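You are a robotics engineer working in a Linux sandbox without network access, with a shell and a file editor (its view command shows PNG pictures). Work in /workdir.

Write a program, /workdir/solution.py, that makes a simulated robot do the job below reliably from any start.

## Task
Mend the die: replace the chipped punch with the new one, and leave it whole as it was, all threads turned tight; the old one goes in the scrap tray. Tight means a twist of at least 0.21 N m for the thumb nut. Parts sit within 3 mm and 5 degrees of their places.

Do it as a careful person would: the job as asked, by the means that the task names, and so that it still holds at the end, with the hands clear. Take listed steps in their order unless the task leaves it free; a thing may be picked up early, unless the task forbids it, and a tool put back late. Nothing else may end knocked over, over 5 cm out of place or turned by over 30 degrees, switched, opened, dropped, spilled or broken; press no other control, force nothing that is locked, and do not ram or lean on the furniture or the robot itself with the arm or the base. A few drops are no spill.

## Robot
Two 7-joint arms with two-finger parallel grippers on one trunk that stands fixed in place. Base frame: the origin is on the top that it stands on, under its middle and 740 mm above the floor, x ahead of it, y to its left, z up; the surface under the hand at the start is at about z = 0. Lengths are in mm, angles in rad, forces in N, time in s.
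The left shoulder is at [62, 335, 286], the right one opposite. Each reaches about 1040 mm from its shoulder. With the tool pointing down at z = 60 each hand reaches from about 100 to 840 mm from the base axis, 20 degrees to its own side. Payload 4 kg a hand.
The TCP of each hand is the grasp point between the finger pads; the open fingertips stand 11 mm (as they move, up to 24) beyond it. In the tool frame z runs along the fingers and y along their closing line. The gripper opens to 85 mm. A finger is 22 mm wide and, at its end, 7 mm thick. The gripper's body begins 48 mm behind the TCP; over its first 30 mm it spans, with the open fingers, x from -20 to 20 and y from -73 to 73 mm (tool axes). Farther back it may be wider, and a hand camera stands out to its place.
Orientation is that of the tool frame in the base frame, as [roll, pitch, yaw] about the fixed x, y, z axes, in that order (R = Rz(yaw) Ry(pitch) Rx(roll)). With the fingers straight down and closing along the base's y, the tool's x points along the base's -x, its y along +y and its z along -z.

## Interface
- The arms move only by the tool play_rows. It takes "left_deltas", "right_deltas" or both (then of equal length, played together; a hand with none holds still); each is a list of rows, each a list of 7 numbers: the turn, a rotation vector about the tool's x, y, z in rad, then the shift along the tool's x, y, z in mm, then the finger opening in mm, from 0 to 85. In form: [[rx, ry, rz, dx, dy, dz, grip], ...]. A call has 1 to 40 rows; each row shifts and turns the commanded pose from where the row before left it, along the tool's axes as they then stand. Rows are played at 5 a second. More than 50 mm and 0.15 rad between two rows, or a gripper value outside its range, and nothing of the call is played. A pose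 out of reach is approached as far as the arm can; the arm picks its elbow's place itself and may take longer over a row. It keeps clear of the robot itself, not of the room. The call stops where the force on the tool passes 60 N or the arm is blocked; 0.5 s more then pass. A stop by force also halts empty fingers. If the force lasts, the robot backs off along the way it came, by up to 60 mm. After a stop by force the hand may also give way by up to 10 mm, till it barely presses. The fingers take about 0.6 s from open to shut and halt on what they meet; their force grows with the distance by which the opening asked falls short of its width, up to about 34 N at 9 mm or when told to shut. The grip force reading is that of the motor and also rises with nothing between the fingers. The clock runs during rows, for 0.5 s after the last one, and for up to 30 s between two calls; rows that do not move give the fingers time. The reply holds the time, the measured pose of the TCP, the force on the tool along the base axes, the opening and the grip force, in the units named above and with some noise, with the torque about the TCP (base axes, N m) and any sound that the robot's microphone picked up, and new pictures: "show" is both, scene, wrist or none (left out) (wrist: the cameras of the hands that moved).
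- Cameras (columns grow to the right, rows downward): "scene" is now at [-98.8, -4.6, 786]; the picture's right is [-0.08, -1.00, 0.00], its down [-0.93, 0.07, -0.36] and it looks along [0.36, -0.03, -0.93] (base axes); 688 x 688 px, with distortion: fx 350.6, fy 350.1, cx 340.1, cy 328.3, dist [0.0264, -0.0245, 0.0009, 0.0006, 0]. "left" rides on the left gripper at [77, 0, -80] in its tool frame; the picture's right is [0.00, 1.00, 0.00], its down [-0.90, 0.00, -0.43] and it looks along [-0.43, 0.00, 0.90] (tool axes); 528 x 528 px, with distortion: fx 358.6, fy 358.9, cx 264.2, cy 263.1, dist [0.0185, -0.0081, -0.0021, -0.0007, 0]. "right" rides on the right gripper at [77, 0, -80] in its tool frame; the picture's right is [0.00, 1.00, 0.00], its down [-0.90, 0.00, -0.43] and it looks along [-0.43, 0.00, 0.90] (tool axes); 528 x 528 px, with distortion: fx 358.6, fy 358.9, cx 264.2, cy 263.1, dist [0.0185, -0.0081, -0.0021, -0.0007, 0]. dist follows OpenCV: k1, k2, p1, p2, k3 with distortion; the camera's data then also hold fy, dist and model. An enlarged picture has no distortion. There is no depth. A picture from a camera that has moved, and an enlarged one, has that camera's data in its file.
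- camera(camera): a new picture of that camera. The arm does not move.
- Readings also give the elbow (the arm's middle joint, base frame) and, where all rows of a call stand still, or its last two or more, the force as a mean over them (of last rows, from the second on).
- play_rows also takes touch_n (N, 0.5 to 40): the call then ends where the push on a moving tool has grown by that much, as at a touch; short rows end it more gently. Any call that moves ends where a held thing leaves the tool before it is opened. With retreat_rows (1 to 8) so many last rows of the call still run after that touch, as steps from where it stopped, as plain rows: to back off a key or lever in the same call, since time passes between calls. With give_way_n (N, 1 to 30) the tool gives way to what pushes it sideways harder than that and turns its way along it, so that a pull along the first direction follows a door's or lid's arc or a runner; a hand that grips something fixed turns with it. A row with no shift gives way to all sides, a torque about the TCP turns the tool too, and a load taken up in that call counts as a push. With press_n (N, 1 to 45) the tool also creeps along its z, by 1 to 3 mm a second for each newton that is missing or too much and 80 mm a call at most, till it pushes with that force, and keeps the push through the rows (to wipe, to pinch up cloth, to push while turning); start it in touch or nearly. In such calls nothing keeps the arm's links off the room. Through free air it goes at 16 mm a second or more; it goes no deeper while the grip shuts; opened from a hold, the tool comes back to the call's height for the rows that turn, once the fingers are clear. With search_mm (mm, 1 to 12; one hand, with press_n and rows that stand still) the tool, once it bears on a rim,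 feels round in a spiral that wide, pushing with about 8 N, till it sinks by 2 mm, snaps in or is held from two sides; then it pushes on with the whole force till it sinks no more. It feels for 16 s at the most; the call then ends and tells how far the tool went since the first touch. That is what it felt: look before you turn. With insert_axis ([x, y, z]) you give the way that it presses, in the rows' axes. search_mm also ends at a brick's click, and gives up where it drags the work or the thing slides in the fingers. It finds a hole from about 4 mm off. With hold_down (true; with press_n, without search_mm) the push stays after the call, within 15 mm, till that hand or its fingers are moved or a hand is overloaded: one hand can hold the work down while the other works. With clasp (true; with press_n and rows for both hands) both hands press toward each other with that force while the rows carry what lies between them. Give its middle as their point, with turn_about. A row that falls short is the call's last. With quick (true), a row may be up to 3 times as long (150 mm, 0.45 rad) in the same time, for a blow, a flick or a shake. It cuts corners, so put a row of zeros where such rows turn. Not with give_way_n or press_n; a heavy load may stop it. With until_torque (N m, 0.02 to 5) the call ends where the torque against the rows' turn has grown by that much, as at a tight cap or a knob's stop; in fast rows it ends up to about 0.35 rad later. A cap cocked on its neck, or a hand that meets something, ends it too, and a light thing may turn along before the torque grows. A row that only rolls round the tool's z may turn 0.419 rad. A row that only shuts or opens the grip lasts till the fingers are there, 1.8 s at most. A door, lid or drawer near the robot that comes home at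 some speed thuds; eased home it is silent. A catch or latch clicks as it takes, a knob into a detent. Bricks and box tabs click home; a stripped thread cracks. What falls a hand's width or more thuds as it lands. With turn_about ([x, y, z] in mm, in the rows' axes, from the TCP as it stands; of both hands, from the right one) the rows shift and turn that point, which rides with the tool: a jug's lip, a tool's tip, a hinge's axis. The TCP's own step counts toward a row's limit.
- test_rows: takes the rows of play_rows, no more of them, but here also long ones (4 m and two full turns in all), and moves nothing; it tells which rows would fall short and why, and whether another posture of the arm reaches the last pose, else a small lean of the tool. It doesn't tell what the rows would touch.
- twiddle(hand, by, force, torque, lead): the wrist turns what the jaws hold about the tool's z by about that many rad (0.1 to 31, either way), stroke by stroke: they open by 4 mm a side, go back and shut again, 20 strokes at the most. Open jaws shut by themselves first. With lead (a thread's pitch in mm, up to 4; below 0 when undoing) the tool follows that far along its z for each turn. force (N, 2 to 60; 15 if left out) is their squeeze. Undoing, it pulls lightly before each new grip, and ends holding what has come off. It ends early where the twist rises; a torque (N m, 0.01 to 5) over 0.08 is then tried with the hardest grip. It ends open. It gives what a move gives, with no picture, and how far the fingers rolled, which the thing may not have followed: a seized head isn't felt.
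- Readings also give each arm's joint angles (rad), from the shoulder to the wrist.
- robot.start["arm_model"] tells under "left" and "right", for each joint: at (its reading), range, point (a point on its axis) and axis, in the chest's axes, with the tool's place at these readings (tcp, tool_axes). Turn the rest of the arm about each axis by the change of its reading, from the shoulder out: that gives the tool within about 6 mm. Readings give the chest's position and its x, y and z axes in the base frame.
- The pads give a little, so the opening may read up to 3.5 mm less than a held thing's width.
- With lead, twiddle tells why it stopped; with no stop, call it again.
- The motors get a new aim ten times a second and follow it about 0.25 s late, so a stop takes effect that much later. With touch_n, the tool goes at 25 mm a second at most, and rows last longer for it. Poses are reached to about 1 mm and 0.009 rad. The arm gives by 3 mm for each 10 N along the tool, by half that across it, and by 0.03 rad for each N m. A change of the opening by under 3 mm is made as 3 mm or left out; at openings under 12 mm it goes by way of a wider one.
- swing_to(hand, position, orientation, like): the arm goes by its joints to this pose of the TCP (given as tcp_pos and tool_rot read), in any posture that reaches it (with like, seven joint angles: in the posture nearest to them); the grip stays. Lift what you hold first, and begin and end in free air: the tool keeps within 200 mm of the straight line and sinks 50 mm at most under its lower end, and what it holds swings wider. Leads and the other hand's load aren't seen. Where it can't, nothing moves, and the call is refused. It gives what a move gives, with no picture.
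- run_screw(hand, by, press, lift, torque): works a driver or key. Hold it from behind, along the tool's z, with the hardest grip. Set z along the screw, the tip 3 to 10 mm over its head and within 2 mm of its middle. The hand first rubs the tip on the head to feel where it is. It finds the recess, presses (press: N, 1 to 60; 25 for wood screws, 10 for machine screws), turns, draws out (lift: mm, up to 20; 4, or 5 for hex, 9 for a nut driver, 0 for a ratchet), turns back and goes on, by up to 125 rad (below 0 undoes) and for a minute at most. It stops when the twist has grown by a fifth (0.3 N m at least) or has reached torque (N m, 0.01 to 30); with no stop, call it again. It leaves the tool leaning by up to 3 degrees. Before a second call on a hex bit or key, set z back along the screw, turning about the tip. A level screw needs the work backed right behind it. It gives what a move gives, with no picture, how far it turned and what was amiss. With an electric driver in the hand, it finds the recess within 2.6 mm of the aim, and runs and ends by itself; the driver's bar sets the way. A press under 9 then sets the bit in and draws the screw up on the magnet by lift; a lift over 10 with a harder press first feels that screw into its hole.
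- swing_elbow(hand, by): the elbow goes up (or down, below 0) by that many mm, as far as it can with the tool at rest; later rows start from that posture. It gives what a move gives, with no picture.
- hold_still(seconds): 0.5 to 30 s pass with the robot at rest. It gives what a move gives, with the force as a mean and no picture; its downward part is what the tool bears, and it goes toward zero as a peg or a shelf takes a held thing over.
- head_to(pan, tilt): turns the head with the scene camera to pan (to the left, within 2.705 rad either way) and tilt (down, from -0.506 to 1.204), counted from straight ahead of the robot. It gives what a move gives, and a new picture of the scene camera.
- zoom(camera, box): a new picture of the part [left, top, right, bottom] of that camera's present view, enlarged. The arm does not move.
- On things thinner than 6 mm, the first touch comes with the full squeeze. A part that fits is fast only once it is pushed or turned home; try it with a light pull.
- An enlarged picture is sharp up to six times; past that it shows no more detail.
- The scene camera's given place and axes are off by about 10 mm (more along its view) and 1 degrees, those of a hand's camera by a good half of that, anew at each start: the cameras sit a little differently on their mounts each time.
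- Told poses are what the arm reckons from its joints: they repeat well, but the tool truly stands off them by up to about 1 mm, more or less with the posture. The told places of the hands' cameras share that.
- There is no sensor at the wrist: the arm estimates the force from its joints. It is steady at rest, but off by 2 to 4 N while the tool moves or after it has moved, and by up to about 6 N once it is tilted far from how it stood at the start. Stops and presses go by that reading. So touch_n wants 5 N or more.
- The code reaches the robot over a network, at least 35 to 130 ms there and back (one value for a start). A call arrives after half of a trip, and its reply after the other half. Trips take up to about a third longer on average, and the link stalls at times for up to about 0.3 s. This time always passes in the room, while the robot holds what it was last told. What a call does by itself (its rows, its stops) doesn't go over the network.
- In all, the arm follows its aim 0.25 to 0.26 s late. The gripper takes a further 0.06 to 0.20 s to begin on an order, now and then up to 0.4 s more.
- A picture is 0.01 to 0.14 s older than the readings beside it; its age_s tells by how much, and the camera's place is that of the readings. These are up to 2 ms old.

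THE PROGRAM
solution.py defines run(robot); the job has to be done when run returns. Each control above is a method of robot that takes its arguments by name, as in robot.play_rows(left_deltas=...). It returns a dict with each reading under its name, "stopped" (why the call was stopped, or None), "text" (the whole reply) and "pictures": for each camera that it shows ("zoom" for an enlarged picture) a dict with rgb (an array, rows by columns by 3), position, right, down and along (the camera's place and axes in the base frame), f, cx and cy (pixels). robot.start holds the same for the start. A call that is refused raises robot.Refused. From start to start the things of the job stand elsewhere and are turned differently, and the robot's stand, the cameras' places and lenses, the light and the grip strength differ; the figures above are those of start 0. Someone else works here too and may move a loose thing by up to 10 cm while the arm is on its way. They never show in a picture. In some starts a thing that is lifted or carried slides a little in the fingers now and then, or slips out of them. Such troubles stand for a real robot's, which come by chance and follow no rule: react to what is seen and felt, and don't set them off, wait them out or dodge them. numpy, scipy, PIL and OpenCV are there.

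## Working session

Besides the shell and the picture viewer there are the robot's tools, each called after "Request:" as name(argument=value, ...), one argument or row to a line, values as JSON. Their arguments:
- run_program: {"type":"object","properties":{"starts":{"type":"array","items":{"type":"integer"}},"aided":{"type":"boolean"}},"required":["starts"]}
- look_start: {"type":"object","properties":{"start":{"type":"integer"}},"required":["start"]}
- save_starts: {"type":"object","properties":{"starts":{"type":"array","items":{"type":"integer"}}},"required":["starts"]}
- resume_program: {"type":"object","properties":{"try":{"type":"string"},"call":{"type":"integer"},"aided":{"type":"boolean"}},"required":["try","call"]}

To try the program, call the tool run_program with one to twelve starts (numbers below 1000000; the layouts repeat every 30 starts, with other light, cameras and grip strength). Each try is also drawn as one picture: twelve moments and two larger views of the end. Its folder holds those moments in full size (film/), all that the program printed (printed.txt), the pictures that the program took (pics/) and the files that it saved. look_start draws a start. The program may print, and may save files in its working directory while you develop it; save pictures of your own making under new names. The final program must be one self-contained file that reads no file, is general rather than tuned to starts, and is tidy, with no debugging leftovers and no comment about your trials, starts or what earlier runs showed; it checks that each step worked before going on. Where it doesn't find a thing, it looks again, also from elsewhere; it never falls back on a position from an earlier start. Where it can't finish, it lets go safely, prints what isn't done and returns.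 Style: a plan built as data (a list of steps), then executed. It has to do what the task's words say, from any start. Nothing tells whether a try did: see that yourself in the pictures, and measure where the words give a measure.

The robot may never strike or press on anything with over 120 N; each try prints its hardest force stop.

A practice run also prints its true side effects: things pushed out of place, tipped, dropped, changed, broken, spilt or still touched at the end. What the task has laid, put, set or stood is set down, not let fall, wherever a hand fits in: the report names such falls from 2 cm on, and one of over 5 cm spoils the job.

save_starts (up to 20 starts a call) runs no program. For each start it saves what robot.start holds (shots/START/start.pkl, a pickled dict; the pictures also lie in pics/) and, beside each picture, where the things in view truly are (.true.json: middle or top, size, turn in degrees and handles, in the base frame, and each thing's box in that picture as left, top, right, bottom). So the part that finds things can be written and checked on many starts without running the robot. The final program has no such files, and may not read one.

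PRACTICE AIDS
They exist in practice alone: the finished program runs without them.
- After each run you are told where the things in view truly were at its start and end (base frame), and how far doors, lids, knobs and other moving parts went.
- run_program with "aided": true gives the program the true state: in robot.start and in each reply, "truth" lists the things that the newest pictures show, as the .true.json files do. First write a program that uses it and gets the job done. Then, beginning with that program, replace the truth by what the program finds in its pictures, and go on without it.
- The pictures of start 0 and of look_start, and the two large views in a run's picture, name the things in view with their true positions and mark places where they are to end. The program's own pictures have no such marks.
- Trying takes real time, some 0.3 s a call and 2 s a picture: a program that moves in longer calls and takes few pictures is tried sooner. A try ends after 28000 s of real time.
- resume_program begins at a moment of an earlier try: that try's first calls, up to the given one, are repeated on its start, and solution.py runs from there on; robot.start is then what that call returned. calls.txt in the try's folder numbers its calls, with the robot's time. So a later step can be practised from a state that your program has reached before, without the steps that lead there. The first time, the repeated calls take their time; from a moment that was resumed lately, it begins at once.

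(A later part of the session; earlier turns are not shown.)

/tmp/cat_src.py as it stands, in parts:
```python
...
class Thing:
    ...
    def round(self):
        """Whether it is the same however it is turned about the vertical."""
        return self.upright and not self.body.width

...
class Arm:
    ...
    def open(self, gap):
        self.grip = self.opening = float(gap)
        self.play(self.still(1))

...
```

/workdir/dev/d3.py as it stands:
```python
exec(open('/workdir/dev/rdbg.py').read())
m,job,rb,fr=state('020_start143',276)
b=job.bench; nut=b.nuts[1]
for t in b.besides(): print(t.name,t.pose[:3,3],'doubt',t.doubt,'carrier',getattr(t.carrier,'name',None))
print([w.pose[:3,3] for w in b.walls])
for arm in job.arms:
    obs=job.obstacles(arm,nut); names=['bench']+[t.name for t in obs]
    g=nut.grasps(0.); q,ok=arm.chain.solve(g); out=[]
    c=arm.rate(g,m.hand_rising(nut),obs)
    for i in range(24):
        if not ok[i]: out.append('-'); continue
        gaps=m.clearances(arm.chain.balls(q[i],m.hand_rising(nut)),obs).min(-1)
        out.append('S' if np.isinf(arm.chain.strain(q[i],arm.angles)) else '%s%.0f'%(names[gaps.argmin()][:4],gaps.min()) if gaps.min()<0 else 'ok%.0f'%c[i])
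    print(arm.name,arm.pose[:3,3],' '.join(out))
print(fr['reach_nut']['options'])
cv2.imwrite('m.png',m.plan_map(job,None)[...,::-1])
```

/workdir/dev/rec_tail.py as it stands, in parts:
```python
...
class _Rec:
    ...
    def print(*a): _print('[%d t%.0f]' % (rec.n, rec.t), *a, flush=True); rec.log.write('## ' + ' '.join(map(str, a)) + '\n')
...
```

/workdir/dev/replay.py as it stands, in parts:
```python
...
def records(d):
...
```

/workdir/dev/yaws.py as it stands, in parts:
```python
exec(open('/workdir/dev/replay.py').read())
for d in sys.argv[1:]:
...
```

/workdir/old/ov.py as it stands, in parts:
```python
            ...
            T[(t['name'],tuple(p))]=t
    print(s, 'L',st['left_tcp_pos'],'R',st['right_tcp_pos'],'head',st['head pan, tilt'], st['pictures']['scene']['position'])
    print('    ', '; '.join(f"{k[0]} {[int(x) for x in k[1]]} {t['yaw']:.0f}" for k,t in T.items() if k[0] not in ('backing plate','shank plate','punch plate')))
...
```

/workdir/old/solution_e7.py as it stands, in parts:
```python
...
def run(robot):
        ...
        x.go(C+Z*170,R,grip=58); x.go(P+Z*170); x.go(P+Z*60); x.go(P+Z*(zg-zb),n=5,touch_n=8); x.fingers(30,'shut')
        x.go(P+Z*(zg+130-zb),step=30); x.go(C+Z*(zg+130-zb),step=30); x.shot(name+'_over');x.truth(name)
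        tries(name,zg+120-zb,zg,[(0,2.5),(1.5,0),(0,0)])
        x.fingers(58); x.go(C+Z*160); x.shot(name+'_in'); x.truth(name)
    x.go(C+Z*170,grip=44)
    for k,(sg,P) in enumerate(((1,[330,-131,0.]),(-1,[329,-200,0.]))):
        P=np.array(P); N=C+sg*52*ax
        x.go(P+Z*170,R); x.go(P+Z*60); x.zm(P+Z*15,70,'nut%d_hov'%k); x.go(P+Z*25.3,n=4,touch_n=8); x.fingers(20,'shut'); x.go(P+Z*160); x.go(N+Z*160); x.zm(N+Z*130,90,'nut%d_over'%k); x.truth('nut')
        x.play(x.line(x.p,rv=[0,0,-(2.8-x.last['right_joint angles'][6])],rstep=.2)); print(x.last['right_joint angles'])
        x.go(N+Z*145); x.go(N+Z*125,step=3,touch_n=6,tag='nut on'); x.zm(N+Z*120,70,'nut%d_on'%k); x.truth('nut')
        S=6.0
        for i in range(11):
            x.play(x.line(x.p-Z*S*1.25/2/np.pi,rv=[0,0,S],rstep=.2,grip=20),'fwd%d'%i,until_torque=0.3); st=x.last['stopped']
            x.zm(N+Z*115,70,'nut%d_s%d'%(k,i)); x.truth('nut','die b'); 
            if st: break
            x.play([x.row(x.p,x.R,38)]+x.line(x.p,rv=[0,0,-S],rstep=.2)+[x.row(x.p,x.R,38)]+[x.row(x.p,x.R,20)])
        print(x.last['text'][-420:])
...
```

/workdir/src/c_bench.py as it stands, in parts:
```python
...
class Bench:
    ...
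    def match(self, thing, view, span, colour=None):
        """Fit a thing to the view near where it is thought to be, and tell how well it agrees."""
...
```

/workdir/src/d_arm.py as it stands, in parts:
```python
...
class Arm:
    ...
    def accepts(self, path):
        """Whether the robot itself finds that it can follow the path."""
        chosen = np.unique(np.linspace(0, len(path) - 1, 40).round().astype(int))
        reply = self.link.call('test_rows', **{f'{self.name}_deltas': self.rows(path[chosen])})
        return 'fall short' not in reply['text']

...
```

```bash
cd /workdir && export OMP_NUM_THREADS=1 OPENBLAS_NUM_THREADS=1; cat > dev/q1.py <<'E'
exec(open('/workdir/dev/replay.py').read())
R=records('runs/023_start185')
for n in list(range(60,110))+[277,278,286,287,288,296,297,298,301,302]:
    nm,k,r=R[n]
    if not isinstance(r,dict): print(n,nm,r); continue
    if nm=='zoom': continue
    if nm=='test_rows': print(n,'test',r['text'][:300].replace('\n',' | ')); continue
    if 'right_deltas' in k or k.get('hand')=='right':
      print(n,nm[:5],np.round(r['right_tcp_pos']),np.round(r['right_joint angles'],2),np.round(r['right_elbow']), '' if n<277 else [l for l in r['text'].split('\n') if not re.match(r'(left|right|t:|chest|head)',l)])
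E
python dev/q1.py; ls runs/023_start185 runs/023_start185/film
```

```text
60 swing [151. -14. 217.] [ 1.28  0.16 -0.01  2.    0.    0.98  0.02] [  85. -267.  701.] 
61 test every row is in reach
64 play_ [151. -14. 217.] [ 1.28  0.16 -0.01  2.    0.    0.98  0.02] [  85. -266.  701.] 
65 swing [167. 124. 209.] [ 1.35  0.46  0.03  1.59 -0.02  1.09 -0.53] [ 106. -149.  663.] 
66 swing [166. 244. 170.] [ 1.39  0.76  0.01  1.17 -0.01  1.22 -1.12] [118. -45. 590.] 
67 test every row is in reach
70 play_ [167. 244. 154.] [ 1.39  0.78  0.01  1.19 -0.01  1.17 -1.12] [119. -41. 586.] 
72 play_ [166. 244. 154.] [ 1.39  0.77  0.01  1.21 -0.    1.16 -1.12] [117. -42. 588.] 
73 play_ [167. 245. 154.] [ 1.39  0.78  0.01  1.19 -0.01  1.17 -1.12] [119. -41. 586.] 
74 play_ [166. 244. 153.] [ 1.39  0.78  0.01  1.2  -0.01  1.17 -1.12] [119. -41. 586.] 
75 play_ [167. 245. 153.] [ 1.39  0.78  0.01  1.19 -0.01  1.17 -1.12] [119. -41. 585.] 
76 play_ [167. 244. 124.] [ 1.39  0.81  0.01  1.23 -0.01  1.1  -1.12] [121. -32. 576.] 
77 test every row is in reach
78 test every row is in reach
79 play_ [166. 244. 124.] [ 1.64  0.84  0.5   1.25 -0.4   1.15 -2.86] [ 46. -15. 565.] 
81 play_ [167. 244. 126.] [ 1.64  0.84  0.5   1.25 -0.4   1.15 -2.86] [ 46. -16. 565.] 
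82 play_ [167. 244. 125.] [ 1.64  0.84  0.5   1.25 -0.4   1.15 -2.86] [ 46. -16. 565.] 
83 play_ [167. 244. 125.] [ 1.64  0.84  0.5   1.25 -0.4   1.15 -2.86] [ 46. -16. 565.] 
84 play_ [167. 245. 126.] [ 1.23  0.83 -0.32  1.22  0.26  1.12 -0.01] [170. -40. 570.] 
85 play_ [167. 245. 126.] [ 1.23  0.83 -0.32  1.22  0.26  1.12 -0.01] [170. -40. 570.] 
86 play_ [167. 245. 126.] [ 1.63  0.83  0.49  1.25 -0.39  1.15 -2.86] [ 48. -16. 566.] 
88 play_ [167. 244. 125.] [ 1.63  0.84  0.48  1.25 -0.39  1.15 -2.86] [ 48. -16. 566.] 
89 play_ [166. 244. 126.] [ 1.63  0.84  0.48  1.24 -0.39  1.16 -2.86] [ 49. -16. 566.] 
90 play_ [166. 245. 126.] [ 1.62  0.84  0.48  1.24 -0.39  1.16 -2.85] [ 49. -15. 565.] 
91 play_ [167. 245. 126.] [ 1.62  0.84  0.48  1.24 -0.39  1.16 -2.85] [ 49. -15. 565.] 
92 play_ [167. 245. 126.] [ 1.62  0.84  0.48  1.24 -0.39  1.16 -2.85] [ 49. -15. 565.] 
93 play_ [167. 245. 126.] [ 1.22  0.83 -0.32  1.22  0.26  1.13 -0.02] [171. -40. 570.] 
94 play_ [167. 245. 126.] [ 1.22  0.83 -0.32  1.22  0.26  1.13 -0.02] [171. -40. 570.] 
95 play_ [166. 245. 126.] [ 1.63  0.83  0.48  1.25 -0.38  1.15 -2.86] [ 48. -17. 566.] 
97 play_ [167. 244. 126.] [ 1.62  0.84  0.48  1.24 -0.39  1.16 -2.86] [ 51. -15. 565.] 
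98 play_ [166. 244. 126.] [ 1.63  0.83  0.48  1.25 -0.38  1.14 -2.87] [ 48. -17. 567.] 
99 play_ [167. 245. 125.] [ 1.63  0.83  0.48  1.25 -0.38  1.14 -2.86] [ 49. -16. 566.] 
100 play_ [166. 244. 126.] [ 1.63  0.83  0.48  1.25 -0.38  1.14 -2.86] [ 49. -17. 567.] 
101 play_ [167. 244. 126.] [ 1.63  0.83  0.48  1.24 -0.38  1.15 -2.87] [ 48. -16. 566.] 
102 play_ [167. 244. 126.] [ 1.63  0.83  0.48  1.24 -0.38  1.15 -2.87] [ 48. -16. 566.] 
103 play_ [167. 245. 127.] [ 1.23  0.84 -0.33  1.21  0.27  1.14 -0.02] [171. -39. 569.] 
104 play_ [166. 244. 127.] [ 1.23  0.84 -0.33  1.22  0.27  1.13 -0.03] [170. -40. 570.] 
105 play_ [166. 244. 127.] [ 1.62  0.83  0.47  1.25 -0.38  1.15 -2.86] [ 50. -17. 567.] 
107 play_ [166. 245. 127.] [ 1.62  0.83  0.47  1.24 -0.38  1.15 -2.86] [ 50. -17. 567.] 
108 play_ [166. 245. 127.] [ 1.62  0.83  0.47  1.24 -0.38  1.15 -2.86] [ 50. -17. 567.] 
109 play_ [167. 244. 127.] [ 1.62  0.83  0.48  1.25 -0.38  1.15 -2.87] [ 50. -17. 567.] 
277 play_ [166. 244. 132.] [ 1.24  0.82 -0.3   1.22  0.24  1.14  0.  ] [166. -41. 573.] []
278 play_ [166. 244. 134.] [ 1.24  0.82 -0.3   1.22  0.24  1.14 -0.  ] [166. -42. 574.] []
286 play_ [166. 245. 132.] [ 1.25  0.83 -0.28  1.21  0.23  1.14 -0.02] [162. -39. 573.] []
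287 play_ [166. 245. 135.] [ 1.25  0.82 -0.28  1.21  0.23  1.15 -0.02] [162. -40. 574.] []
288 play_ [166. 245. 135.] [ 1.25  0.82 -0.28  1.21  0.23  1.15 -0.02] [162. -40. 574.] []
296 play_ [167. 245. 133.] [ 1.24  0.82 -0.3   1.22  0.24  1.13 -0.02] [166. -41. 573.] []
297 play_ [166. 245. 134.] [ 1.24  0.82 -0.3   1.22  0.24  1.14 -0.03] [166. -42. 574.] []
298 play_ [166. 245. 134.] [ 1.24  0.82 -0.3   1.22  0.24  1.14 -0.03] [165. -42. 574.] []
301 play_ [167. 244. 138.] [ 1.23  0.82 -0.3   1.21  0.24  1.14 -0.02] [166. -43. 575.] []
302 play_ [167. 244. 137.] [ 1.23  0.82 -0.3   1.21  0.24  1.14 -0.02] [166. -43. 575.] []
runs/023_start185:
calls.txt
film
film.png
log.txt
pics
printed.txt
rec.pkl
solution.py

runs/023_start185/film:
00_0s.png
01_21s.png
02_44s.png
03_74s.png
04_101s.png
05_129s.png
06_161s.png
07_204s.png
08_253s.png
09_335s.png
10_413s.png
11_499s.png
```

View /workdir/runs/023_start185/film/11_499s.png

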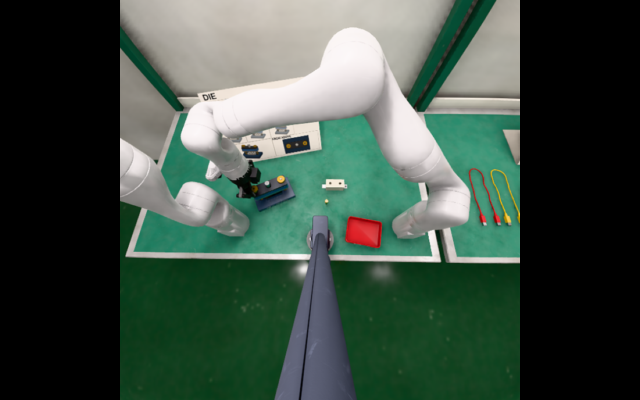

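```bash
cd /workdir && export OMP_NUM_THREADS=1 OPENBLAS_NUM_THREADS=1; cat > dev/q1.py <<'E'
exec(open('/workdir/dev/replay.py').read())
R=records('runs/023_start185')
for n in [278,297,301]:
    nm,k,r=R[n]
    print(k); print(r['text'])
E
python dev/q1.py; sed -n 1,140p src/a_base.py
```

```text
{'right_deltas': [[0.0, -0.0, -0.0, -0.0, -0.0, -0.9, 0.0], [0.0, -0.0, -0.0, -0.0, -0.0, -0.8, 0.0], [0.0, -0.0, -0.0, -0.0, -0.0, -0.9, 0.0], [0.0, -0.0, -0.0, -0.0, -0.0, -0.8, 0.0], [0.0, -0.0, -0.0, -0.0, -0.0, -0.9, 0.0], [0.0, -0.0, -0.0, -0.0, -0.0, -0.8, 0.0], [0.0, -0.0, -0.0, -0.0, -0.0, -0.9, 0.0]], 'touch_n': 8}
t: 451.4
left_tcp_pos: [61.4, 665.4, 386.0]
left_tool_rot: [3.141, 0.0, 1.571]
left_contact_force: [-1.4, 1.6, 1.5]
left_ft_torque: [-0.3, -0.35, 0.16]
left_finger_gap: 85.1
left_grip_force: 0.0
left_joint angles: [-1.368, 0.045, 0.216, 1.559, -0.01, 1.538, 0.014]
left_elbow: [59.1, 351.1, 705.8]
right_tcp_pos: [166.4, 244.2, 133.6]
right_tool_rot: [-3.138, 0.0, 1.541]
right_contact_force: [-0.7, 2.0, 1.8]
right_ft_torque: [-0.33, 0.1, -0.13]
right_finger_gap: 30.0
right_grip_force: 43.9
right_joint angles: [1.236, 0.822, -0.298, 1.215, 0.236, 1.138, -0.002]
right_elbow: [166.0, -42.0, 574.1]
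right joints allow a turn about the tool's z of: [3.665, 0.0]
chest position: [-0.2, -0.1, 285.8]
chest axes: [[1.0, 0.0, 0.0], [0.0, 1.0, 0.0], [0.0, 0.0, 1.0]]
head pan, tilt: [0.002, 1.201]
{'right_deltas': [[-0.0, 0.0, -0.0, 0.0, -0.0, -0.9, 0.0], [-0.0, 0.0, -0.0, 0.0, -0.0, -0.8, 0.0], [-0.0, 0.0, -0.0, 0.0, -0.0, -0.9, 0.0], [-0.0, 0.0, -0.0, 0.0, -0.0, -0.8, 0.0], [-0.0, 0.0, -0.0, 0.0, -0.0, -0.9, 0.0], [-0.0, 0.0, -0.0, 0.0, -0.0, -0.8, 0.0], [-0.0, 0.0, -0.0, 0.0, -0.0, -0.9, 0.0]], 'touch_n': 8}
t: 484.5
left_tcp_pos: [61.4, 665.4, 386.0]
left_tool_rot: [3.141, 0.0, 1.571]
left_contact_force: [-1.5, 1.6, 1.4]
left_ft_torque: [-0.31, -0.37, 0.2]
left_finger_gap: 85.1
left_grip_force: 0.0
left_joint angles: [-1.368, 0.045, 0.216, 1.559, -0.01, 1.538, 0.014]
left_elbow: [59.1, 351.1, 705.8]
right_tcp_pos: [166.4, 244.8, 134.4]
right_tool_rot: [3.14, -0.002, 1.52]
right_contact_force: [1.1, 1.9, 0.0]
right_ft_torque: [-0.27, 0.39, -0.15]
right_finger_gap: 29.3
right_grip_force: 44.0
right_joint angles: [1.237, 0.822, -0.298, 1.215, 0.241, 1.14, -0.026]
right_elbow: [166.0, -41.9, 573.9]
right joints allow a turn about the tool's z of: [3.665, 0.0]
chest position: [-0.2, -0.1, 285.8]
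chest axes: [[1.0, 0.0, 0.0], [0.0, 1.0, 0.0], [0.0, 0.0, 1.0]]
head pan, tilt: [0.002, 1.201]
{'right_deltas': [[0.0, 0.0, 0.0, 0.0, -0.0, -4.6, 43.0], [0.0, 0.0, 0.0, 0.0, -0.0, -4.6, 43.0], [0.0, 0.0, 0.0, 0.0, -0.0, -4.7, 43.0], [0.0, 0.0, 0.0, 0.0, -0.0, -4.6, 43.0], [0.0, 0.0, 0.0, 0.0, -0.0, -4.6, 43.0], [0.0, 0.0, 0.0, 0.1, -0.0, -4.6, 43.0], [0.0, 0.0, 0.0, -0.0, -0.0, -4.7, 43.0], [0.0, 0.0, 0.0, -0.0, -0.0, -4.6, 43.0], [0.0, 0.0, 0.0, -0.0, -0.0, -4.6, 43.0]], 'touch_n': 20}
t: 489.0
left_tcp_pos: [61.4, 665.4, 386.0]
left_tool_rot: [3.141, 0.0, 1.571]
left_contact_force: [-1.2, 1.7, 1.4]
left_ft_torque: [-0.32, -0.34, 0.2]
left_finger_gap: 85.1
left_grip_force: 0.0
left_joint angles: [-1.368, 0.045, 0.216, 1.559, -0.01, 1.538, 0.014]
left_elbow: [59.1, 351.1, 705.8]
right_tcp_pos: [167.4, 244.5, 137.5]
right_tool_rot: [3.142, -0.002, 1.531]
right_contact_force: [1.3, 1.0, 0.8]
right_ft_torque: [-0.29, 0.25, -0.18]
right_finger_gap: 43.1
right_grip_force: 0.0
right_joint angles: [1.234, 0.819, -0.302, 1.211, 0.241, 1.145, -0.016]
right_elbow: [166.0, -42.9, 575.2]
right hand out of reach, approached as far as the arm can: row 2 (row 2: the arm would meet the other arm; short by 5.0 mm and 0.0 rad)
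right joints allow a turn about the tool's z of: [3.665, 0.0]
chest position: [-0.2, -0.1, 285.8]
chest axes: [[1.0, 0.0, 0.0], [0.0, 1.0, 0.0], [0.0, 0.0, 1.0]]
head pan, tilt: [0.002, 1.201]
"""Mend a die: swap its chipped punch for the new one and put it together again.

The things of the job are modelled as stacks of simple solids.  The same models are matched to
the pictures, tell what hides what, and are the obstacles round which the arms' paths are planned.
Lengths are in mm, angles in rad, and poses are 4 x 4 matrices in the base frame.
"""
import itertools
import re
from collections import Counter
from dataclasses import dataclass

import cv2
import numpy as np
from numpy.linalg import inv, norm
from scipy.spatial.transform import Rotation


class Mishap(Exception):
    """Something did not go as planned; the step may be tried again."""


class NoWay(Mishap):
    """An arm cannot get where it should."""


# --------------------------------------------------------------------------------------- poses

EAST, NORTH, UP = np.eye(3)
DOWNWARD = np.column_stack([NORTH, EAST, -UP])      # a tool that points down, at heading 0
HEADINGS = np.arange(24) * np.pi / 12


def turn(vector):
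    """The rotation matrices of rotation vectors."""
    vector = np.array(vector, float)
    return Rotation.from_rotvec(vector.reshape(-1, 3)).as_matrix().reshape(vector.shape + (3,))


def turn_of(axes):
    """The rotation vectors of rotation matrices."""
    return Rotation.from_matrix(np.array(axes).reshape(-1, 3, 3)).as_rotvec().reshape(axes.shape[:-1])


def pose(position=(0, 0, 0), axes=np.eye(3)):
    position = np.asarray(position, float)
    result = np.zeros(np.broadcast_shapes(position.shape[:-1], axes.shape[:-2]) + (4, 4))
    result[..., :3, :3], result[..., :3, 3], result[..., 3, 3] = axes, position, 1
    return result


def spun(angle, axis=UP):
    return pose(axes=turn(np.multiply.outer(angle, axis)))


def pointing(headings, lean=0.):
    """The axes of a tool that points down but for a lean about its closing line."""
    return turn(np.multiply.outer(headings, UP)) @ DOWNWARD @ turn(np.multiply.outer(lean, NORTH))


def raised(frame, height):
    return pose(np.multiply.outer(height, UP)) @ frame


def placed(frame, points):
    """Points given in a frame, as seen from outside it."""
    return points @ np.swapaxes(frame[..., :3, :3], -1, -2) + frame[..., None, :3, 3]


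def nudge(frame, change):
    """The motion that shifts and turns by the six numbers of change, in the axes of frame."""
    return frame @ pose(change[..., :3], turn(change[..., 3:])) @ inv(frame)


def unit(vectors):
    return vectors / np.maximum(norm(vectors, axis=-1, keepdims=True), 1e-9)


def axes_along(vector):
    """Axes whose z runs along the vector."""
    along = unit(vector)
    side = unit(np.cross(along, np.eye(3)[np.abs(along).argmin()]))
    return np.column_stack([side, np.cross(along, side), along])


def bearing(vectors):
    return np.arctan2(vectors[..., 1], vectors[..., 0])


def heading(frame):
    """The bearing of a frame's y axis: a tool's closing line, or the way across a plate."""
    return bearing(frame[..., :3, 1])


def wrapped(angle, period=2 * np.pi):
    return (angle + period / 2) % period - period / 2


def grid(*axes):
    return np.stack(np.meshgrid(*axes, indexing='ij'), -1).reshape(-1, len(axes))


def ranked(options, costs):
    """The options whose cost is finite, the cheapest first."""
    return options[np.argsort(costs, kind='stable')[:np.isfinite(costs).sum()]]


# -------------------------------------------------------------------------------------- things

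@dataclass(frozen=True)
class Solid:
    """An upright box, or a cylinder where it has no width, in the frame of its thing."""
    length: float
    width: float
    bottom: float
    top: float
    colour: str = ''        # of its top face; a solid without one is not looked for
    x: float = 0
    y: float = 0
    bevel: float = 0        # by this much the top face is smaller all round
    holes: tuple = ()       # (x, diameter) of each hole in the top face
    flanks: bool = False    # the outline of a cylinder's side is looked for as well

    @property
    def thick(self):
        """Whether it is more than an outline."""
        return self.top - self.bottom > 1

    @property
    def middle(self):
        return np.array([self.x, self.y, (self.top + self.bottom) / 2])

    def distance(self, points):
        x, y = np.abs(points[..., 0] - self.x), np.abs(points[..., 1] - self.y)
        z = np.maximum(self.bottom - points[..., 2], points[..., 2] - self.top)
        if self.width:
            beyond = np.stack([x - self.length / 2, y - self.width / 2, z])
        else:
            beyond = np.stack([np.hypot(x, y) - self.length / 2, z])
        return norm(np.maximum(beyond, 0), axis=0) + np.minimum(beyond.max(0), 0)
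```

```bash
cd /workdir && export OMP_NUM_THREADS=1 OPENBLAS_NUM_THREADS=1; cat runs/023_start197/printed.txt | cut -c1-200; sed -e "s/020_start143',276/023_start197',631/; s/nut=b.nuts\[1\]/nut=b.nuts[0]/" dev/d3.py > dev/q2.py; time python dev/q2.py
```

```text
[0 t0] look round
[12 t25] take stock of the bench
[32 t64] find the scrap tray
[32 t64] find the new punch
[49 t80] unscrew the first nut
[140 t258] unscrew the second nut
[258 t463] lift off the shank plate
[295 t507] lift off the backing plate
[331 t556] put the chipped punch in the scrap tray
[378 t633]   the right arm was stopped: stopped (right hand): the held thing left the tool; the commanded pose is now the measured one
[406 t671]   the scrap tray is not where it was
[411 t691]   the right arm was stopped: stopped (right hand): the held thing left the tool; the commanded pose is now the measured one
[450 t762]   the scrap tray has moved
[462 t777] put in the new punch
[495 t830] put back the backing plate
[533 t894] put back the shank plate
[566 t936] screw the first nut on tight
[580 t958]   the left arm was stopped: stopped in row 5 (left hand): the held thing left the tool; the commanded pose is now the measured one
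[631 t1015]   neither hand gets at the first nut
[631 t1015]   neither hand gets at the first nut
[634 t1018]   neither hand gets at the first nut
[634 t1018]   neither hand gets at the first nut
[634 t1018]   neither hand gets at the first nut
[634 t1018]   neither hand gets at the first nut
[635 t1018]   neither hand gets at the first nut
[635 t1018]   neither hand gets at the first nut
[635 t1018]   neither hand gets at the first nut
[635 t1018]   neither hand gets at the first nut
[636 t1018]   neither hand gets at the first nut
[636 t1018] Not done: screw the first nut on tight; screw the second nut on tight; take the hands away.
halt 631   neither hand gets at the first nut
die [ 135.13 -164.47   -0.  ] doubt 1 carrier None
leaflet [370.6  -28.03 132.5 ] doubt 10 carrier None
scrap tray [ 326.95 -566.77    0.  ] doubt 1 carrier None
rack [ 418.33 -373.59   -0.  ] doubt 1 carrier None
first nut [ 106.58 -121.09   95.35] doubt 1 carrier die
second nut [ 281.26 -221.44    0.  ] doubt 1 carrier None
shank plate [ 135.25 -164.7    87.69] doubt 1 carrier die
backing plate [ 135.4  -164.72   70.38] doubt 1 carrier die
chipped punch [ 326.54 -565.85    4.  ] doubt 1 carrier scrap tray
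new punch [ 135.44 -165.13   40.32] doubt 1 carrier die
mast [0. 0. 0.] doubt 3 carrier None
pole [  5.   0. 102.] doubt 5 carrier None
column [  60.  -330.1    0. ] doubt 3 carrier None
column [ 60.  329.9   0. ] doubt 3 carrier None
[array([560.18,  70.18,   0.  ])]
left [ 107.8 -122.9  173.4] S S shan-2 shan-2 shan-2 shan-2 shan-2 shan-2 shan-2 shan-2 shan-2 shan-2 shan-2 shan-2 shan-2 shan-2 shan-2 shan-2 shan-2 shan-2 shan-2 shan-2 shan-2 shan-2
right [  65.4 -659.4  385.8] shan-2 shan-2 shan-2 shan-2 shan-2 shan-2 shan-2 shan-2 shan-2 shan-2 shan-2 S S shan-2 shan-2 shan-2 shan-2 shan-2 shan-2 shan-2 shan-2 shan-2 shan-2 shan-2
[]
real	0m54.582s
user	0m52.801s
sys	0m0.445s
```

```bash
cd /workdir && cat runs/023_start196/printed.txt | cut -c1-200; cat runs/023_start189/printed.txt | cut -c1-200
```

```text
[0 t0] look round
[10 t23] take stock of the bench
[33 t66] find the scrap tray
[33 t66] find the new punch
[50 t85] unscrew the first nut
[146 t274] unscrew the second nut
[236 t451] lift off the shank plate
[271 t496] lift off the backing plate
[305 t547] put the chipped punch in the scrap tray
[352 t626]   the right arm was stopped: stopped (right hand): the held thing left the tool; the commanded pose is now the measured one
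[361 t634]   no hold brings the chipped punch there
[361 t634]   no hold brings the chipped punch there
[375 t681]   no hold brings the chipped punch there
[375 t681]   no hold brings the chipped punch there
[375 t681]   no hold brings the chipped punch there
[375 t681]   no hold brings the chipped punch there
[389 t729]   no hold brings the chipped punch there
[389 t729]   no hold brings the chipped punch there
[389 t729]   no hold brings the chipped punch there
[389 t729]   no hold brings the chipped punch there
[403 t777]   no hold brings the chipped punch there
[407 t815] Not done: put the chipped punch in the scrap tray; put in the new punch; put back the backing plate; put back the shank plate; screw the first nut on tight; screw the second nut on tight; t
[0 t0] look round
[9 t23] take stock of the bench
[31 t66] find the scrap tray
[31 t66] find the new punch
[48 t86] unscrew the first nut
[140 t270] unscrew the second nut
[227 t446] lift off the shank plate
[263 t493] lift off the backing plate
[297 t542] put the chipped punch in the scrap tray
[351 t632] put in the new punch
[404 t710]   the new punch is not where it was
[413 t720] put back the backing plate
[450 t778] put back the shank plate
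[482 t822] screw the first nut on tight
[622 t1072] the first nut holds a twist of 0.37 N m
[622 t1072] screw the second nut on tight
[800 t1382] the second nut holds a twist of 0.36 N m
[800 t1382] take the hands away
[803 t1389] The die is mended.
```

```bash
cd /workdir && grep -n "" runs/023_start197/log.txt | sed -n '/:57[0-9] t/,/:632 t/p' | cut -d: -f2- | cut -c1-190; sed -n 141,260p src/a_base.py; ls runs/023_start197/pics | tail -22
```

```text
570 t941.2 R1742 zoom [view<locate<hover<take] left [206, 158, 317, 269]  
571 t946.8 R1746 play_rows [play<approach<straddle<take] l [260.7, -158.7, 54.4] rot [-3.14, 0.0, -1.57] F [-0.6, 2.3, -1.1] tz 0.09 gap 43.2 gf 0.0  
572 t946.8 R1746 zoom [view<locate<straddle<take] left [161, 204, 352, 395]  
573 t948.0 R1747 play_rows [play<follow<move<align] l [260.8, -158.9, 54.8] rot [-3.14, -0.0, -1.57] F [-0.6, 2.2, -1.1] tz 0.09 gap 43.2 gf 0.0  
574 t950.5 R1748 play_rows [play<feel<straddle<take] l [261.2, -159.1, 25.0] rot [-3.14, 0.0, -1.57] F [-0.7, 0.4, 0.0] tz 0.07 gap 43.2 gf 0.0  
575 t952.2 R1750 play_rows [play<shut<take<bring] l [261.2, -159.0, 25.0] rot [-3.14, 0.0, -1.57] F [-0.8, 1.2, 0.1] tz 0.07 gap 29.7 gf 41.7  
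576 t953.2 R1751 play_rows [play<shut<take<bring] l [261.2, -159.0, 25.0] rot [-3.14, 0.0, -1.57] F [-0.8, 1.2, 0.1] tz 0.06 gap 29.7 gf 41.4  
577 t955.1 R1753 play_rows [play<feel<lift<draw] l [261.2, -159.0, 30.8] rot [-3.14, 0.0, -1.57] F [-1.1, 0.8, -2.2] tz 0.04 gap 29.7 gf 41.5  
578 t956.5 R1755 play_rows [play<feel<lift<draw] l [261.1, -159.0, 40.8] rot [-3.14, 0.0, -1.57] F [-1.3, 1.8, -2.4] tz 0.01 gap 29.7 gf 42.0  
579 t956.5 R1755 zoom [view<check_hold<put<bring] left [149, 239, 364, 454]  
580 t958.3 R1757 play_rows [play<follow<move<travel] l [262.0, -159.3, 163.5] rot [-3.14, -0.0, -1.57] F [-0.4, 1.3, 0.2] tz 0.05 gap 0.0 gf 33.7 stopped in row 5 (left hand): the held thing
##   the left arm was stopped: stopped in row 5 (left hand): the held thing left the tool; the commanded pose is now the measured one
581 t959.5 R1758 play_rows [play<open<recover] l [262.0, -159.7, 163.8] rot [-3.14, -0.0, -1.57] F [-0.5, 1.1, -0.3] tz 0.06 gap 43.2 gf 0.0  
582 t960.7 R1759 play_rows [play<feel<recover] l [261.6, -159.1, 174.7] rot [-3.14, -0.0, -1.57] F [-2.3, 1.6, -1.4] tz 0.02 gap 43.2 gf 0.1  
583 t963.0 R1760 swing_to [swing<travel<travel<look_at] l [266.3, -167.6, 204.7] rot [-3.14, -0.0, -1.05] F [-2.4, 0.8, -1.1] tz 0.02 gap 43.2 gf 0.1  
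584 t963.0 R1760 test_rows [accepts<travel<travel<look_at] every row is in reach  
585 t963.0 R1761 zoom [view<sweep<searches<find] left [0, 0, 528, 528]  
586 t965.4 R1763 swing_to [swing<travel<travel<look_at] l [328.2, -183.1, 187.0] rot [-3.14, 0.0, -1.05] F [-0.9, 0.0, -0.9] tz 0.05 gap 43.2 gf 0.1  
587 t965.4 R1764 test_rows [accepts<travel<travel<look_at] every row is in reach  
588 t965.4 R1764 zoom [view<locate<inspect<verify] left [210, 168, 313, 271]  
589 t965.4 R1765 zoom [view<inspect<verify<find] left [0, 0, 528, 528]  
590 t967.1 R1766 play_rows [play<open<hover<take] l [327.9, -182.7, 187.0] rot [-3.14, 0.0, -1.05] F [-1.0, 0.3, -1.0] tz 0.04 gap 43.2 gf 0.1  
591 t969.5 R1767 swing_to [swing<travel<get_over<hover] l [324.4, -174.8, 170.8] rot [-3.14, 0.0, -1.58] F [-1.1, 1.5, -0.2] tz -0.01 gap 43.2 gf 0.0  
592 t969.5 R1768 test_rows [accepts<travel<get_over<hover] every row is in reach  
593 t969.5 R1768 zoom [view<locate<hover<take] left [206, 158, 317, 269]  
594 t975.1 R1771 play_rows [play<approach<straddle<take] l [322.8, -173.4, 53.7] rot [3.14, 0.0, -1.57] F [-2.3, 1.1, -1.5] tz 0.0 gap 43.2 gf 0.1  
595 t975.1 R1771 zoom [view<locate<straddle<take] left [161, 204, 353, 396]  
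596 t975.1 R1772 zoom [view<locate<straddle<take] left [0, 0, 528, 528]  
597 t976.9 R1774 play_rows [play<follow<move<align] l [322.3, -174.3, 55.1] rot [3.14, -0.01, -1.57] F [-1.8, 1.5, -0.3] tz -0.07 gap 43.2 gf 0.0  
598 t979.4 R1775 play_rows [play<feel<straddle<take] l [322.7, -174.9, 24.9] rot [3.14, -0.01, -1.57] F [-1.6, 1.0, -0.4] tz 0.05 gap 43.2 gf 0.0  
599 t981.1 R1776 play_rows [play<shut<take<bring] l [322.6, -174.6, 25.3] rot [3.14, -0.0, -1.57] F [-1.4, 1.7, -0.1] tz 0.06 gap 30.0 gf 41.4  
600 t982.1 R1778 play_rows [play<shut<take<bring] l [322.6, -174.6, 25.3] rot [3.14, -0.0, -1.57] F [-1.4, 1.6, -0.1] tz 0.06 gap 30.0 gf 42.1  
601 t984.0 R1779 play_rows [play<feel<lift<draw] l [322.5, -174.6, 31.3] rot [3.14, -0.0, -1.57] F [-0.3, 2.4, -1.1] tz 0.05 gap 30.0 gf 42.3  
602 t985.4 R1780 play_rows [play<feel<lift<draw] l [322.1, -174.1, 40.5] rot [3.14, -0.0, -1.57] F [-0.9, 1.8, -1.0] tz 0.04 gap 30.0 gf 41.5  
603 t985.4 R1781 zoom [view<check_hold<put<bring] left [149, 239, 364, 454]  
604 t987.5 R1783 play_rows [play<follow<move<travel] l [321.9, -174.2, 170.4] rot [3.14, -0.0, -1.57] F [-2.0, 0.9, -1.6] tz 0.0 gap 30.0 gf 41.6  
605 t989.6 R1785 swing_to [swing<travel<get_over<put] l [106.5, -121.0, 173.4] rot [3.14, 0.03, -1.51] F [-1.6, 2.5, -1.6] tz 0.07 gap 29.7 gf 41.9  
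606 t989.6 R1785 test_rows [accepts<travel<get_over<put] every row is in reach  
607 t989.6 R1786 zoom [view<locate<look_below<put] left [0, 0, 441, 441]  
608 t989.6 R1787 zoom [view<check_hold<lower<put] left [152, 238, 365, 451]  
609 t991.9 R1789 play_rows [play<approach<lower<put] l [106.8, -124.0, 145.8] rot [-3.14, 0.03, -1.5] F [-2.1, 0.7, -0.6] tz 0.03 gap 29.7 gf 41.7  
610 t991.9 R1790 zoom [view<check_hold<lower<put] left [152, 239, 364, 451]  
611 t993.1 R1791 play_rows [play<follow<move<align] l [106.7, -122.0, 146.4] rot [-3.14, 0.03, -1.5] F [-1.0, 0.6, -2.5] tz 0.07 gap 29.7 gf 41.6  
612 t994.0 R1792 play_rows [play<follow<move<align] l [106.9, -123.3, 147.0] rot [3.14, 0.03, -1.5] F [-0.9, 1.6, -0.5] tz 0.09 gap 29.7 gf 42.0  
613 t995.0 R1793 play_rows [play<follow<move<align] l [106.9, -122.3, 146.9] rot [-3.14, 0.04, -1.5] F [-1.2, 2.5, -3.0] tz 0.1 gap 29.7 gf 42.0  
614 t996.0 R1794 play_rows [play<follow<move<align] l [106.9, -122.1, 146.7] rot [-3.14, 0.03, -1.5] F [-0.4, 2.1, -1.3] tz 0.14 gap 29.7 gf 41.2  
615 t997.9 R1798 play_rows [play<feel<lower<put] l [106.3, -122.4, 139.7] rot [-3.14, 0.03, -1.5] F [-1.7, 1.4, -1.3] tz 0.1 gap 29.7 gf 41.4 stopped in row 6 (left hand): the force on the t
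616 t999.0 R1799 play_rows [play<follow<move<lower] l [106.4, -122.5, 147.4] rot [-3.14, 0.03, -1.5] F [-1.3, 1.8, -1.6] tz -0.06 gap 29.7 gf 41.9  
617 t999.0 R1800 zoom [view<check_hold<lower<put] left [152, 239, 363, 450]  
618 t1000.1 R1801 play_rows [play<follow<move<align] l [106.5, -122.4, 147.0] rot [3.14, 0.03, -1.49] F [-0.9, 0.3, -2.0] tz -0.01 gap 29.7 gf 41.3  
619 t1001.1 R1802 play_rows [play<follow<move<align] l [106.4, -121.5, 146.9] rot [-3.14, 0.02, -1.5] F [-1.4, 1.6, -0.9] tz -0.02 gap 29.7 gf 41.8  
620 t1002.1 R1803 play_rows [play<follow<move<align] l [106.4, -121.6, 146.4] rot [-3.14, 0.03, -1.5] F [-1.7, 1.6, -1.9] tz 0.01 gap 29.7 gf 41.5  
621 t1003.9 R1807 play_rows [play<feel<lower<put] l [106.5, -121.5, 139.7] rot [-3.14, 0.03, -1.5] F [-0.8, 1.5, 0.9] tz 0.0 gap 29.7 gf 41.5 stopped in row 6 (left hand): the force on the t
622 t1005.1 R1809 play_rows [play<follow<move<lower] l [106.4, -121.9, 147.7] rot [-3.14, 0.03, -1.5] F [-2.8, 1.8, -0.7] tz 0.0 gap 29.7 gf 42.1  
623 t1005.1 R1810 zoom [view<check_hold<lower<put] left [152, 240, 362, 450]  
624 t1006.2 R1811 play_rows [play<follow<move<align] l [107.3, -122.9, 146.8] rot [3.14, 0.04, -1.5] F [-2.3, 1.9, -2.1] tz -0.02 gap 29.7 gf 41.6  
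625 t1007.2 R1812 play_rows [play<follow<move<align] l [108.5, -123.0, 146.6] rot [-3.14, 0.03, -1.5] F [-0.7, 2.8, -1.0] tz 0.06 gap 29.7 gf 42.0  
626 t1008.1 R1813 play_rows [play<follow<move<align] l [107.4, -124.0, 147.6] rot [-3.14, 0.03, -1.5] F [-0.9, 1.5, -0.8] tz 0.03 gap 29.7 gf 41.4  
627 t1009.1 R1814 play_rows [play<follow<move<align] l [107.6, -122.8, 147.3] rot [3.14, 0.02, -1.5] F [-2.3, 2.2, -0.4] tz 0.05 gap 29.7 gf 41.5  
628 t1012.3 R1823 play_rows [play<feel<lower<put] l [107.2, -123.1, 127.4] rot [3.14, 0.02, -1.5] F [-1.3, -0.4, -2.6] tz 0.05 gap 29.7 gf 41.2 stopped in row 13 (left hand): the force on th
629 t1013.3 R1826 play_rows [play<open<put<bring] l [107.2, -123.1, 127.7] rot [3.14, 0.02, -1.5] F [-1.2, 1.5, -1.1] tz 0.06 gap 43.6 gf 0.1  
630 t1015.0 R1827 play_rows [play<follow<move<put] l [107.8, -122.9, 173.4] rot [3.14, 0.02, -1.5] F [-1.6, 0.8, -1.9] tz 0.0 gap 43.6 gf 0.0  
631 t1015.0 R1828 zoom [view<locate<put<bring] left [174, 197, 350, 373]  
##   neither hand gets at the first nut
##   neither hand gets at the first nut
632 t1018.0 R1830 swing_to [swing<travel<travel<rest] l [317.0, 121.9, 386.3] rot [3.14, 0.0, -0.7] F [-2.4, 0.6, -0.7] tz 0.02 gap 43.6 gf 0.0  
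    def crosses(self, points, eye):
        """Whether the solid stands between each point and the eye."""
        start = points - self.middle
        way = eye - points + 1e-9
        half = np.array([self.length, self.width or self.length, self.top - self.bottom]) / 2
        ends = np.stack([(-half - start) / way, (half - start) / way])
        enter, leave = np.maximum(ends.min(0).max(-1), 0), np.minimum(ends.max(0).min(-1), 1)
        if self.width:
            return enter < leave
        nearest = -(start * way)[:, :2].sum(-1) / (way * way)[:, :2].sum(-1)
        passing = start + np.clip(nearest, enter, leave)[:, None] * way
        return (enter < leave) & (norm(passing[:, :2], axis=-1) < half[0])

    def patch(self, up):
        """Points on the side that is turned up, well within its edges."""
        if self.width:
            points = grid(np.linspace(-.44, .44, 9) * self.length, np.linspace(-.37, .37, 4) * self.width, [0])
        elif up[2] > .7:
            points = .3 * self.length * circle(0)[::3]
        else:
            return self.length / 2 * unit(up * (1, 1, 0)) + np.linspace(self.bottom + 3, self.top - 3, 7)[:, None] * UP
        for x, diameter in self.holes:
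            points = points[norm(points - x * EAST, axis=-1) > diameter / 2 + 4]
        return points + (self.x, self.y, self.top)

    def contours(self, eye):
        """Its edges, each as points, their tangents, a point on the inner side and a colour."""
        centre = np.array([self.x, self.y, self.top])
        a, b = self.length / 2 - self.bevel, self.width / 2 - self.bevel
        if self.width:
            for along, across, reach, offset in ((EAST, NORTH, a, b), (NORTH, EAST, b, a)) if eye[2] > self.top else ():
                steps = np.linspace(5 - reach, reach - 5, int(np.clip(reach / 2.5, 4, 32)))[:, None]
                for side in (-offset, offset):
                    yield centre + steps * along + side * across, along, centre, self.colour
        else:
            radial = circle(a)
            yield centre + a * radial, np.cross(UP, radial), centre - UP, self.colour
        for x, diameter in self.holes:
            radial, middle = circle(diameter / 2), centre + x * EAST
            yield middle + diameter / 2 * radial, np.cross(UP, radial), middle + diameter * radial, self.colour
        if self.flanks:
            axis = centre - np.arange(2, self.top - self.bottom - 1, 1.5)[:, None] * UP
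            side = unit(np.cross(UP, eye - centre)) * self.length / 2
            for sign in (-1, 1):
                yield axis + sign * side, UP, axis, 'other'
            radial, foot = circle(self.length / 2), centre + (self.bottom - self.top) * UP
            yield foot + self.length / 2 * radial, np.cross(UP, radial), foot + 3 * UP, 'other'


def circle(radius):
    angles = np.linspace(0, 2 * np.pi, int(np.clip(4 * radius, 20, 48)), endpoint=False)
    return np.column_stack([np.cos(angles), np.sin(angles), 0 * angles])


def rod(diameter, bottom, top, colour='', **details):
    return Solid(diameter, 0, bottom, top, colour, **details)


POST_X, PITCH, THREAD = 52, 1.25, 7.5       # the posts' places; their thread's pitch and length
SHOULDER = 93                               # the height at which the posts narrow to their studs
NUT_HOME = 98                               # the height of a nut's foot when it is screwed down
POST_HOLES = ((-POST_X, 14.5), (POST_X, 14.5))
DIE = (Solid(160, 96, 0, 20, 'dark', bevel=.4), Solid(126, 40, 20, 60),
       Solid(136, 44, 60, 70, 'steel', holes=((0, 11.2),)),
       *(rod(14, 70, 84, 'steel', x=x, bevel=.9) for x in (-22, 22)),
       *(rod(13, 70, SHOULDER, x=x) for x in (-POST_X, POST_X)),
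       *(rod(8, SHOULDER, 115, 'steel', x=x, bevel=.9) for x in (-POST_X, POST_X)))
DIE_MIDDLE = np.array([[0, 0, 70]])
BACKING_PLATE = (Solid(136, 44, 0, 18, 'blue', holes=POST_HOLES),)
SHANK_PLATE = (Solid(136, 44, 0, 10, 'black', holes=POST_HOLES), rod(18, 10, 36.7, 'steel', bevel=.4))
NUT = (rod(30, 0, 15, 'gold', bevel=.9, holes=((0, 8.7),)),)
PUNCH_STEM = (rod(9, 11, 30, flanks=True), rod(5, 0, 11, flanks=True))
NEW_PUNCH = (rod(14, 30, 44, 'gold', bevel=.9, flanks=True), *PUNCH_STEM)
OLD_PUNCH = (rod(14, 30, 44, 'red', flanks=True), *PUNCH_STEM)
TRAY_FLOOR = 4
TRAY = (Solid(130, 100, 25.9, 26, 'red'), Solid(130, 100, 2.4, 2.5, 'red'), Solid(130, 100, 0, TRAY_FLOOR),
        *(Solid(130, 5, 0, 26, y=y) for y in (-47.5, 47.5)), *(Solid(5, 100, 0, 26, x=x) for x in (-62.5, 62.5)))
RACK = (Solid(77, 37, 0, 33, 'white', holes=((-20, 10.5), (20, 10.5))), Solid(110, 17, 0, 3))
LEAFLET = (Solid(420, 297, -4, 0, 'other'), Solid(420, 230, -50, 0, y=-33))
MAST = (rod(94, 0, 46), rod(50, 46, 88), Solid(177, 46, 86, 118, x=-6.5), rod(72, 86, 118, x=-68))
POLE, POLE_FOOT = (rod(38, 0, 720),), pose((5, 0, 102), turn(-.248 * NORTH))
COLUMN = (rod(96, 0, 230), rod(112, 230, 345))

UPRIGHT = np.eye(4)
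LEAFLET_STANDING = pose((0, 0, 132.5), turn(1.037 * EAST))
PUNCH_LYING = pose((0, 0, 2.5), turn(1.44 * NORTH))
NUT_ON_RIM = pose((0, 0, 14.7), turn(np.pi / 2 * NORTH))


class Thing:
    """Solids with a pose.  A thing may ride on a carrier: the die, the tray or an arm."""

    def __init__(self, name, solids, where=None, postures=(UPRIGHT,), doubt=0):
        self.name, self.solids, self.body = name, solids, solids[0]
        self.postures = postures        # the ways in which it can rest on a level top
        self.doubt = doubt              # how far it may be from where it is thought to be
        self.carrier, self.found = None, where is not None
        self.local = where if self.found else postures[0]
        self.extent = max(norm([abs(s.x) + s.length / 2, abs(s.y) + (s.width or s.length) / 2,
                                max(s.top, -s.bottom)]) for s in solids)

    @property
    def known(self):
        return self.found and (self.carrier is None or self.carrier.known)

    @property
    def pose(self):
        return self.local if self.carrier is None else self.carrier.pose @ self.local

    @pose.setter
    def pose(self, where):
        self.local = where if self.carrier is None else inv(self.carrier.pose) @ where

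    @property
    def centre(self):
        """The middle of its first solid."""
        return placed(self.pose, self.body.middle[None])[0]

    @property
    def upright(self):
648_zoom.json
648_zoom.png
656_zoom.json
656_zoom.png
660_zoom.json
660_zoom.png
661_zoom.json
661_zoom.png
663_zoom.json
663_zoom.png
670_zoom.json
670_zoom.png
676_zoom.json
676_zoom.png
684_zoom.json
684_zoom.png
687_zoom.json
687_zoom.png
688_zoom.json
688_zoom.png
689_zoom.json
689_zoom.png
```

```bash
cd /workdir && export OMP_NUM_THREADS=1 OPENBLAS_NUM_THREADS=1; cat dev/replay.py | head -60; tail -70 runs/023_start197/calls.txt | cut -c1-150 | head -20
```

```text
"""usage: exec(open('dev/replay.py').read()); G,rb=load('runs/012_start1'); patch G; rb.play(until)"""
import sys,pickle,glob,os,re,time,numpy as np,cv2,copy
np.set_printoptions(precision=2,suppress=True,linewidth=200)
class Refused(Exception): pass
class End(BaseException): pass
def records(d):
    R=[]; f=open(d+'/rec.pkl','rb')
    while True:
        try: R.append(pickle.load(f))
        except EOFError: break
    files=sorted(glob.glob(d+'/pics/*.png'),key=lambda p:(int(os.path.basename(p).split('_')[0]),p)); i=0
    for name,k,r in R:
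        if isinstance(r,dict):
            for c in sorted(r['pictures']):
                assert files[i].endswith(c+'.png'),(files[i],c); r['pictures'][c]['file']=files[i]; i+=1
    return R
def loaded(r):
    r=dict(r); P={}
    for c,p in r['pictures'].items():
        rgb=np.ascontiguousarray(cv2.imread(p['file'])[...,::-1]); assert int(rgb.sum())==p['rgb'][1]; P[c]={**p,'rgb':rgb}
    r['pictures']=P; return r
class Replay:
    Refused=Refused
    def __init__(s,d,until=10**9):
        s.R=records(d); s.n=0; s.start=loaded(s.R[0][2]); s.until=until; s.truth={}; s.diverged=None
    def __getattr__(s,name):
        def call(**k):
            if s.n>=s.until or s.n+1>=len(s.R): raise End()
            nm,kk,r=s.R[s.n+1]
            if nm!=name: print('DIVERGED at',s.n+1,nm,name); raise End()
            s.n+=1
            if isinstance(r,str): raise Refused(r)
            s.truth=r.get('truth',s.truth); return loaded(r)
        return call
def load(d,until=10**9,current=False):
    src=''.join(open(f).read() for f in sorted(glob.glob('/workdir/src/[a-z]_*.py'))) if current else open(d+'/solution.py').read().split('# ---- DEV RECORDER')[0]
    import types; m=types.ModuleType('sol'); sys.modules['sol']=m; open('/tmp/replay_src.py','w').write(src); exec(compile(src,'/tmp/replay_src.py','exec'),m.__dict__)
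    rb=Replay(d,until); m.print=lambda *a:print('[%d]'%rb.n,*a)
    v=open('/workdir/dev/vlib.py').read(); exec('import pickle,json\n'+v[v.index('def undist'):],m.__dict__)
    J=m.Job.__init__
    def init(s,r): J(s,r); rb.__dict__['job']=s
    m.Job.__init__=init
    return m,rb
def play(m,rb):
    try: m.run(rb)
    except End: pass
def wrap(obj,name,after):
    f=getattr(obj,name)
    def g(*a,**k):
        r=f(*a,**k); after(r,*a,**k); return r
    setattr(obj,name,g)
567 938.0 s play_rows
568 941.2 s swing_to
569 941.3 s test_rows
570 941.4 s zoom
571 946.8 s play_rows
572 946.9 s zoom
573 948.0 s play_rows
574 950.5 s play_rows
575 952.2 s play_rows
576 953.2 s play_rows
577 955.1 s play_rows
578 956.5 s play_rows
579 956.6 s zoom
580 958.3 s play_rows
581 959.5 s play_rows
582 960.7 s play_rows
583 963.0 s swing_to
584 963.1 s test_rows
585 963.1 s zoom
586 965.4 s swing_to
```

```bash
cd /workdir && export OMP_NUM_THREADS=1 OPENBLAS_NUM_THREADS=1; cat > dev/q1.py <<'E'
exec(open('/workdir/dev/replay.py').read())
R=records('runs/023_start197')
ims=[cv2.resize(cv2.imread(R[n][2]['pictures']['zoom']['file']),(400,400),interpolation=cv2.INTER_AREA) for n in (572,579,595,603,623,631)]
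cv2.imwrite('m.png',np.vstack([np.hstack(ims[:3]),np.hstack(ims[3:])]))
print(R[628][2]['text'])
E
python dev/q1.py
```

```text
t: 1012.3
left_tcp_pos: [107.2, -123.1, 127.4]
left_tool_rot: [3.135, 0.021, -1.499]
left_contact_force: [-1.3, -0.4, -2.6]
left_ft_torque: [-0.32, -0.15, 0.05]
left_finger_gap: 29.7
left_grip_force: 41.2
left_joint angles: [1.426, 0.562, -0.052, 1.719, 0.028, 0.881, 0.01]
left_elbow: [98.0, 109.0, 641.9]
right_tcp_pos: [65.4, -659.4, 385.8]
right_tool_rot: [3.141, 0.0, -1.569]
right_contact_force: [0.2, 1.6, 1.3]
right_ft_torque: [-0.14, -0.2, 0.04]
right_finger_gap: 27.7
right_grip_force: 0.2
right_joint angles: [0.262, -0.037, 1.82, 1.599, 0.035, 1.534, -0.012]
right_elbow: [55.0, -344.9, 707.0]
left joints allow a turn about the tool's z of: [4.014, -3.665]
chest position: [0.0, -0.1, 285.9]
chest axes: [[1.0, 0.0, 0.0], [0.0, 1.0, 0.0], [0.0, 0.0, 1.0]]
head pan, tilt: [-0.002, 1.201]
stopped in row 13 (left hand): the force on the tool changed by as much as was asked; the commanded pose now lies on the row's line, as far along as the tool got
```

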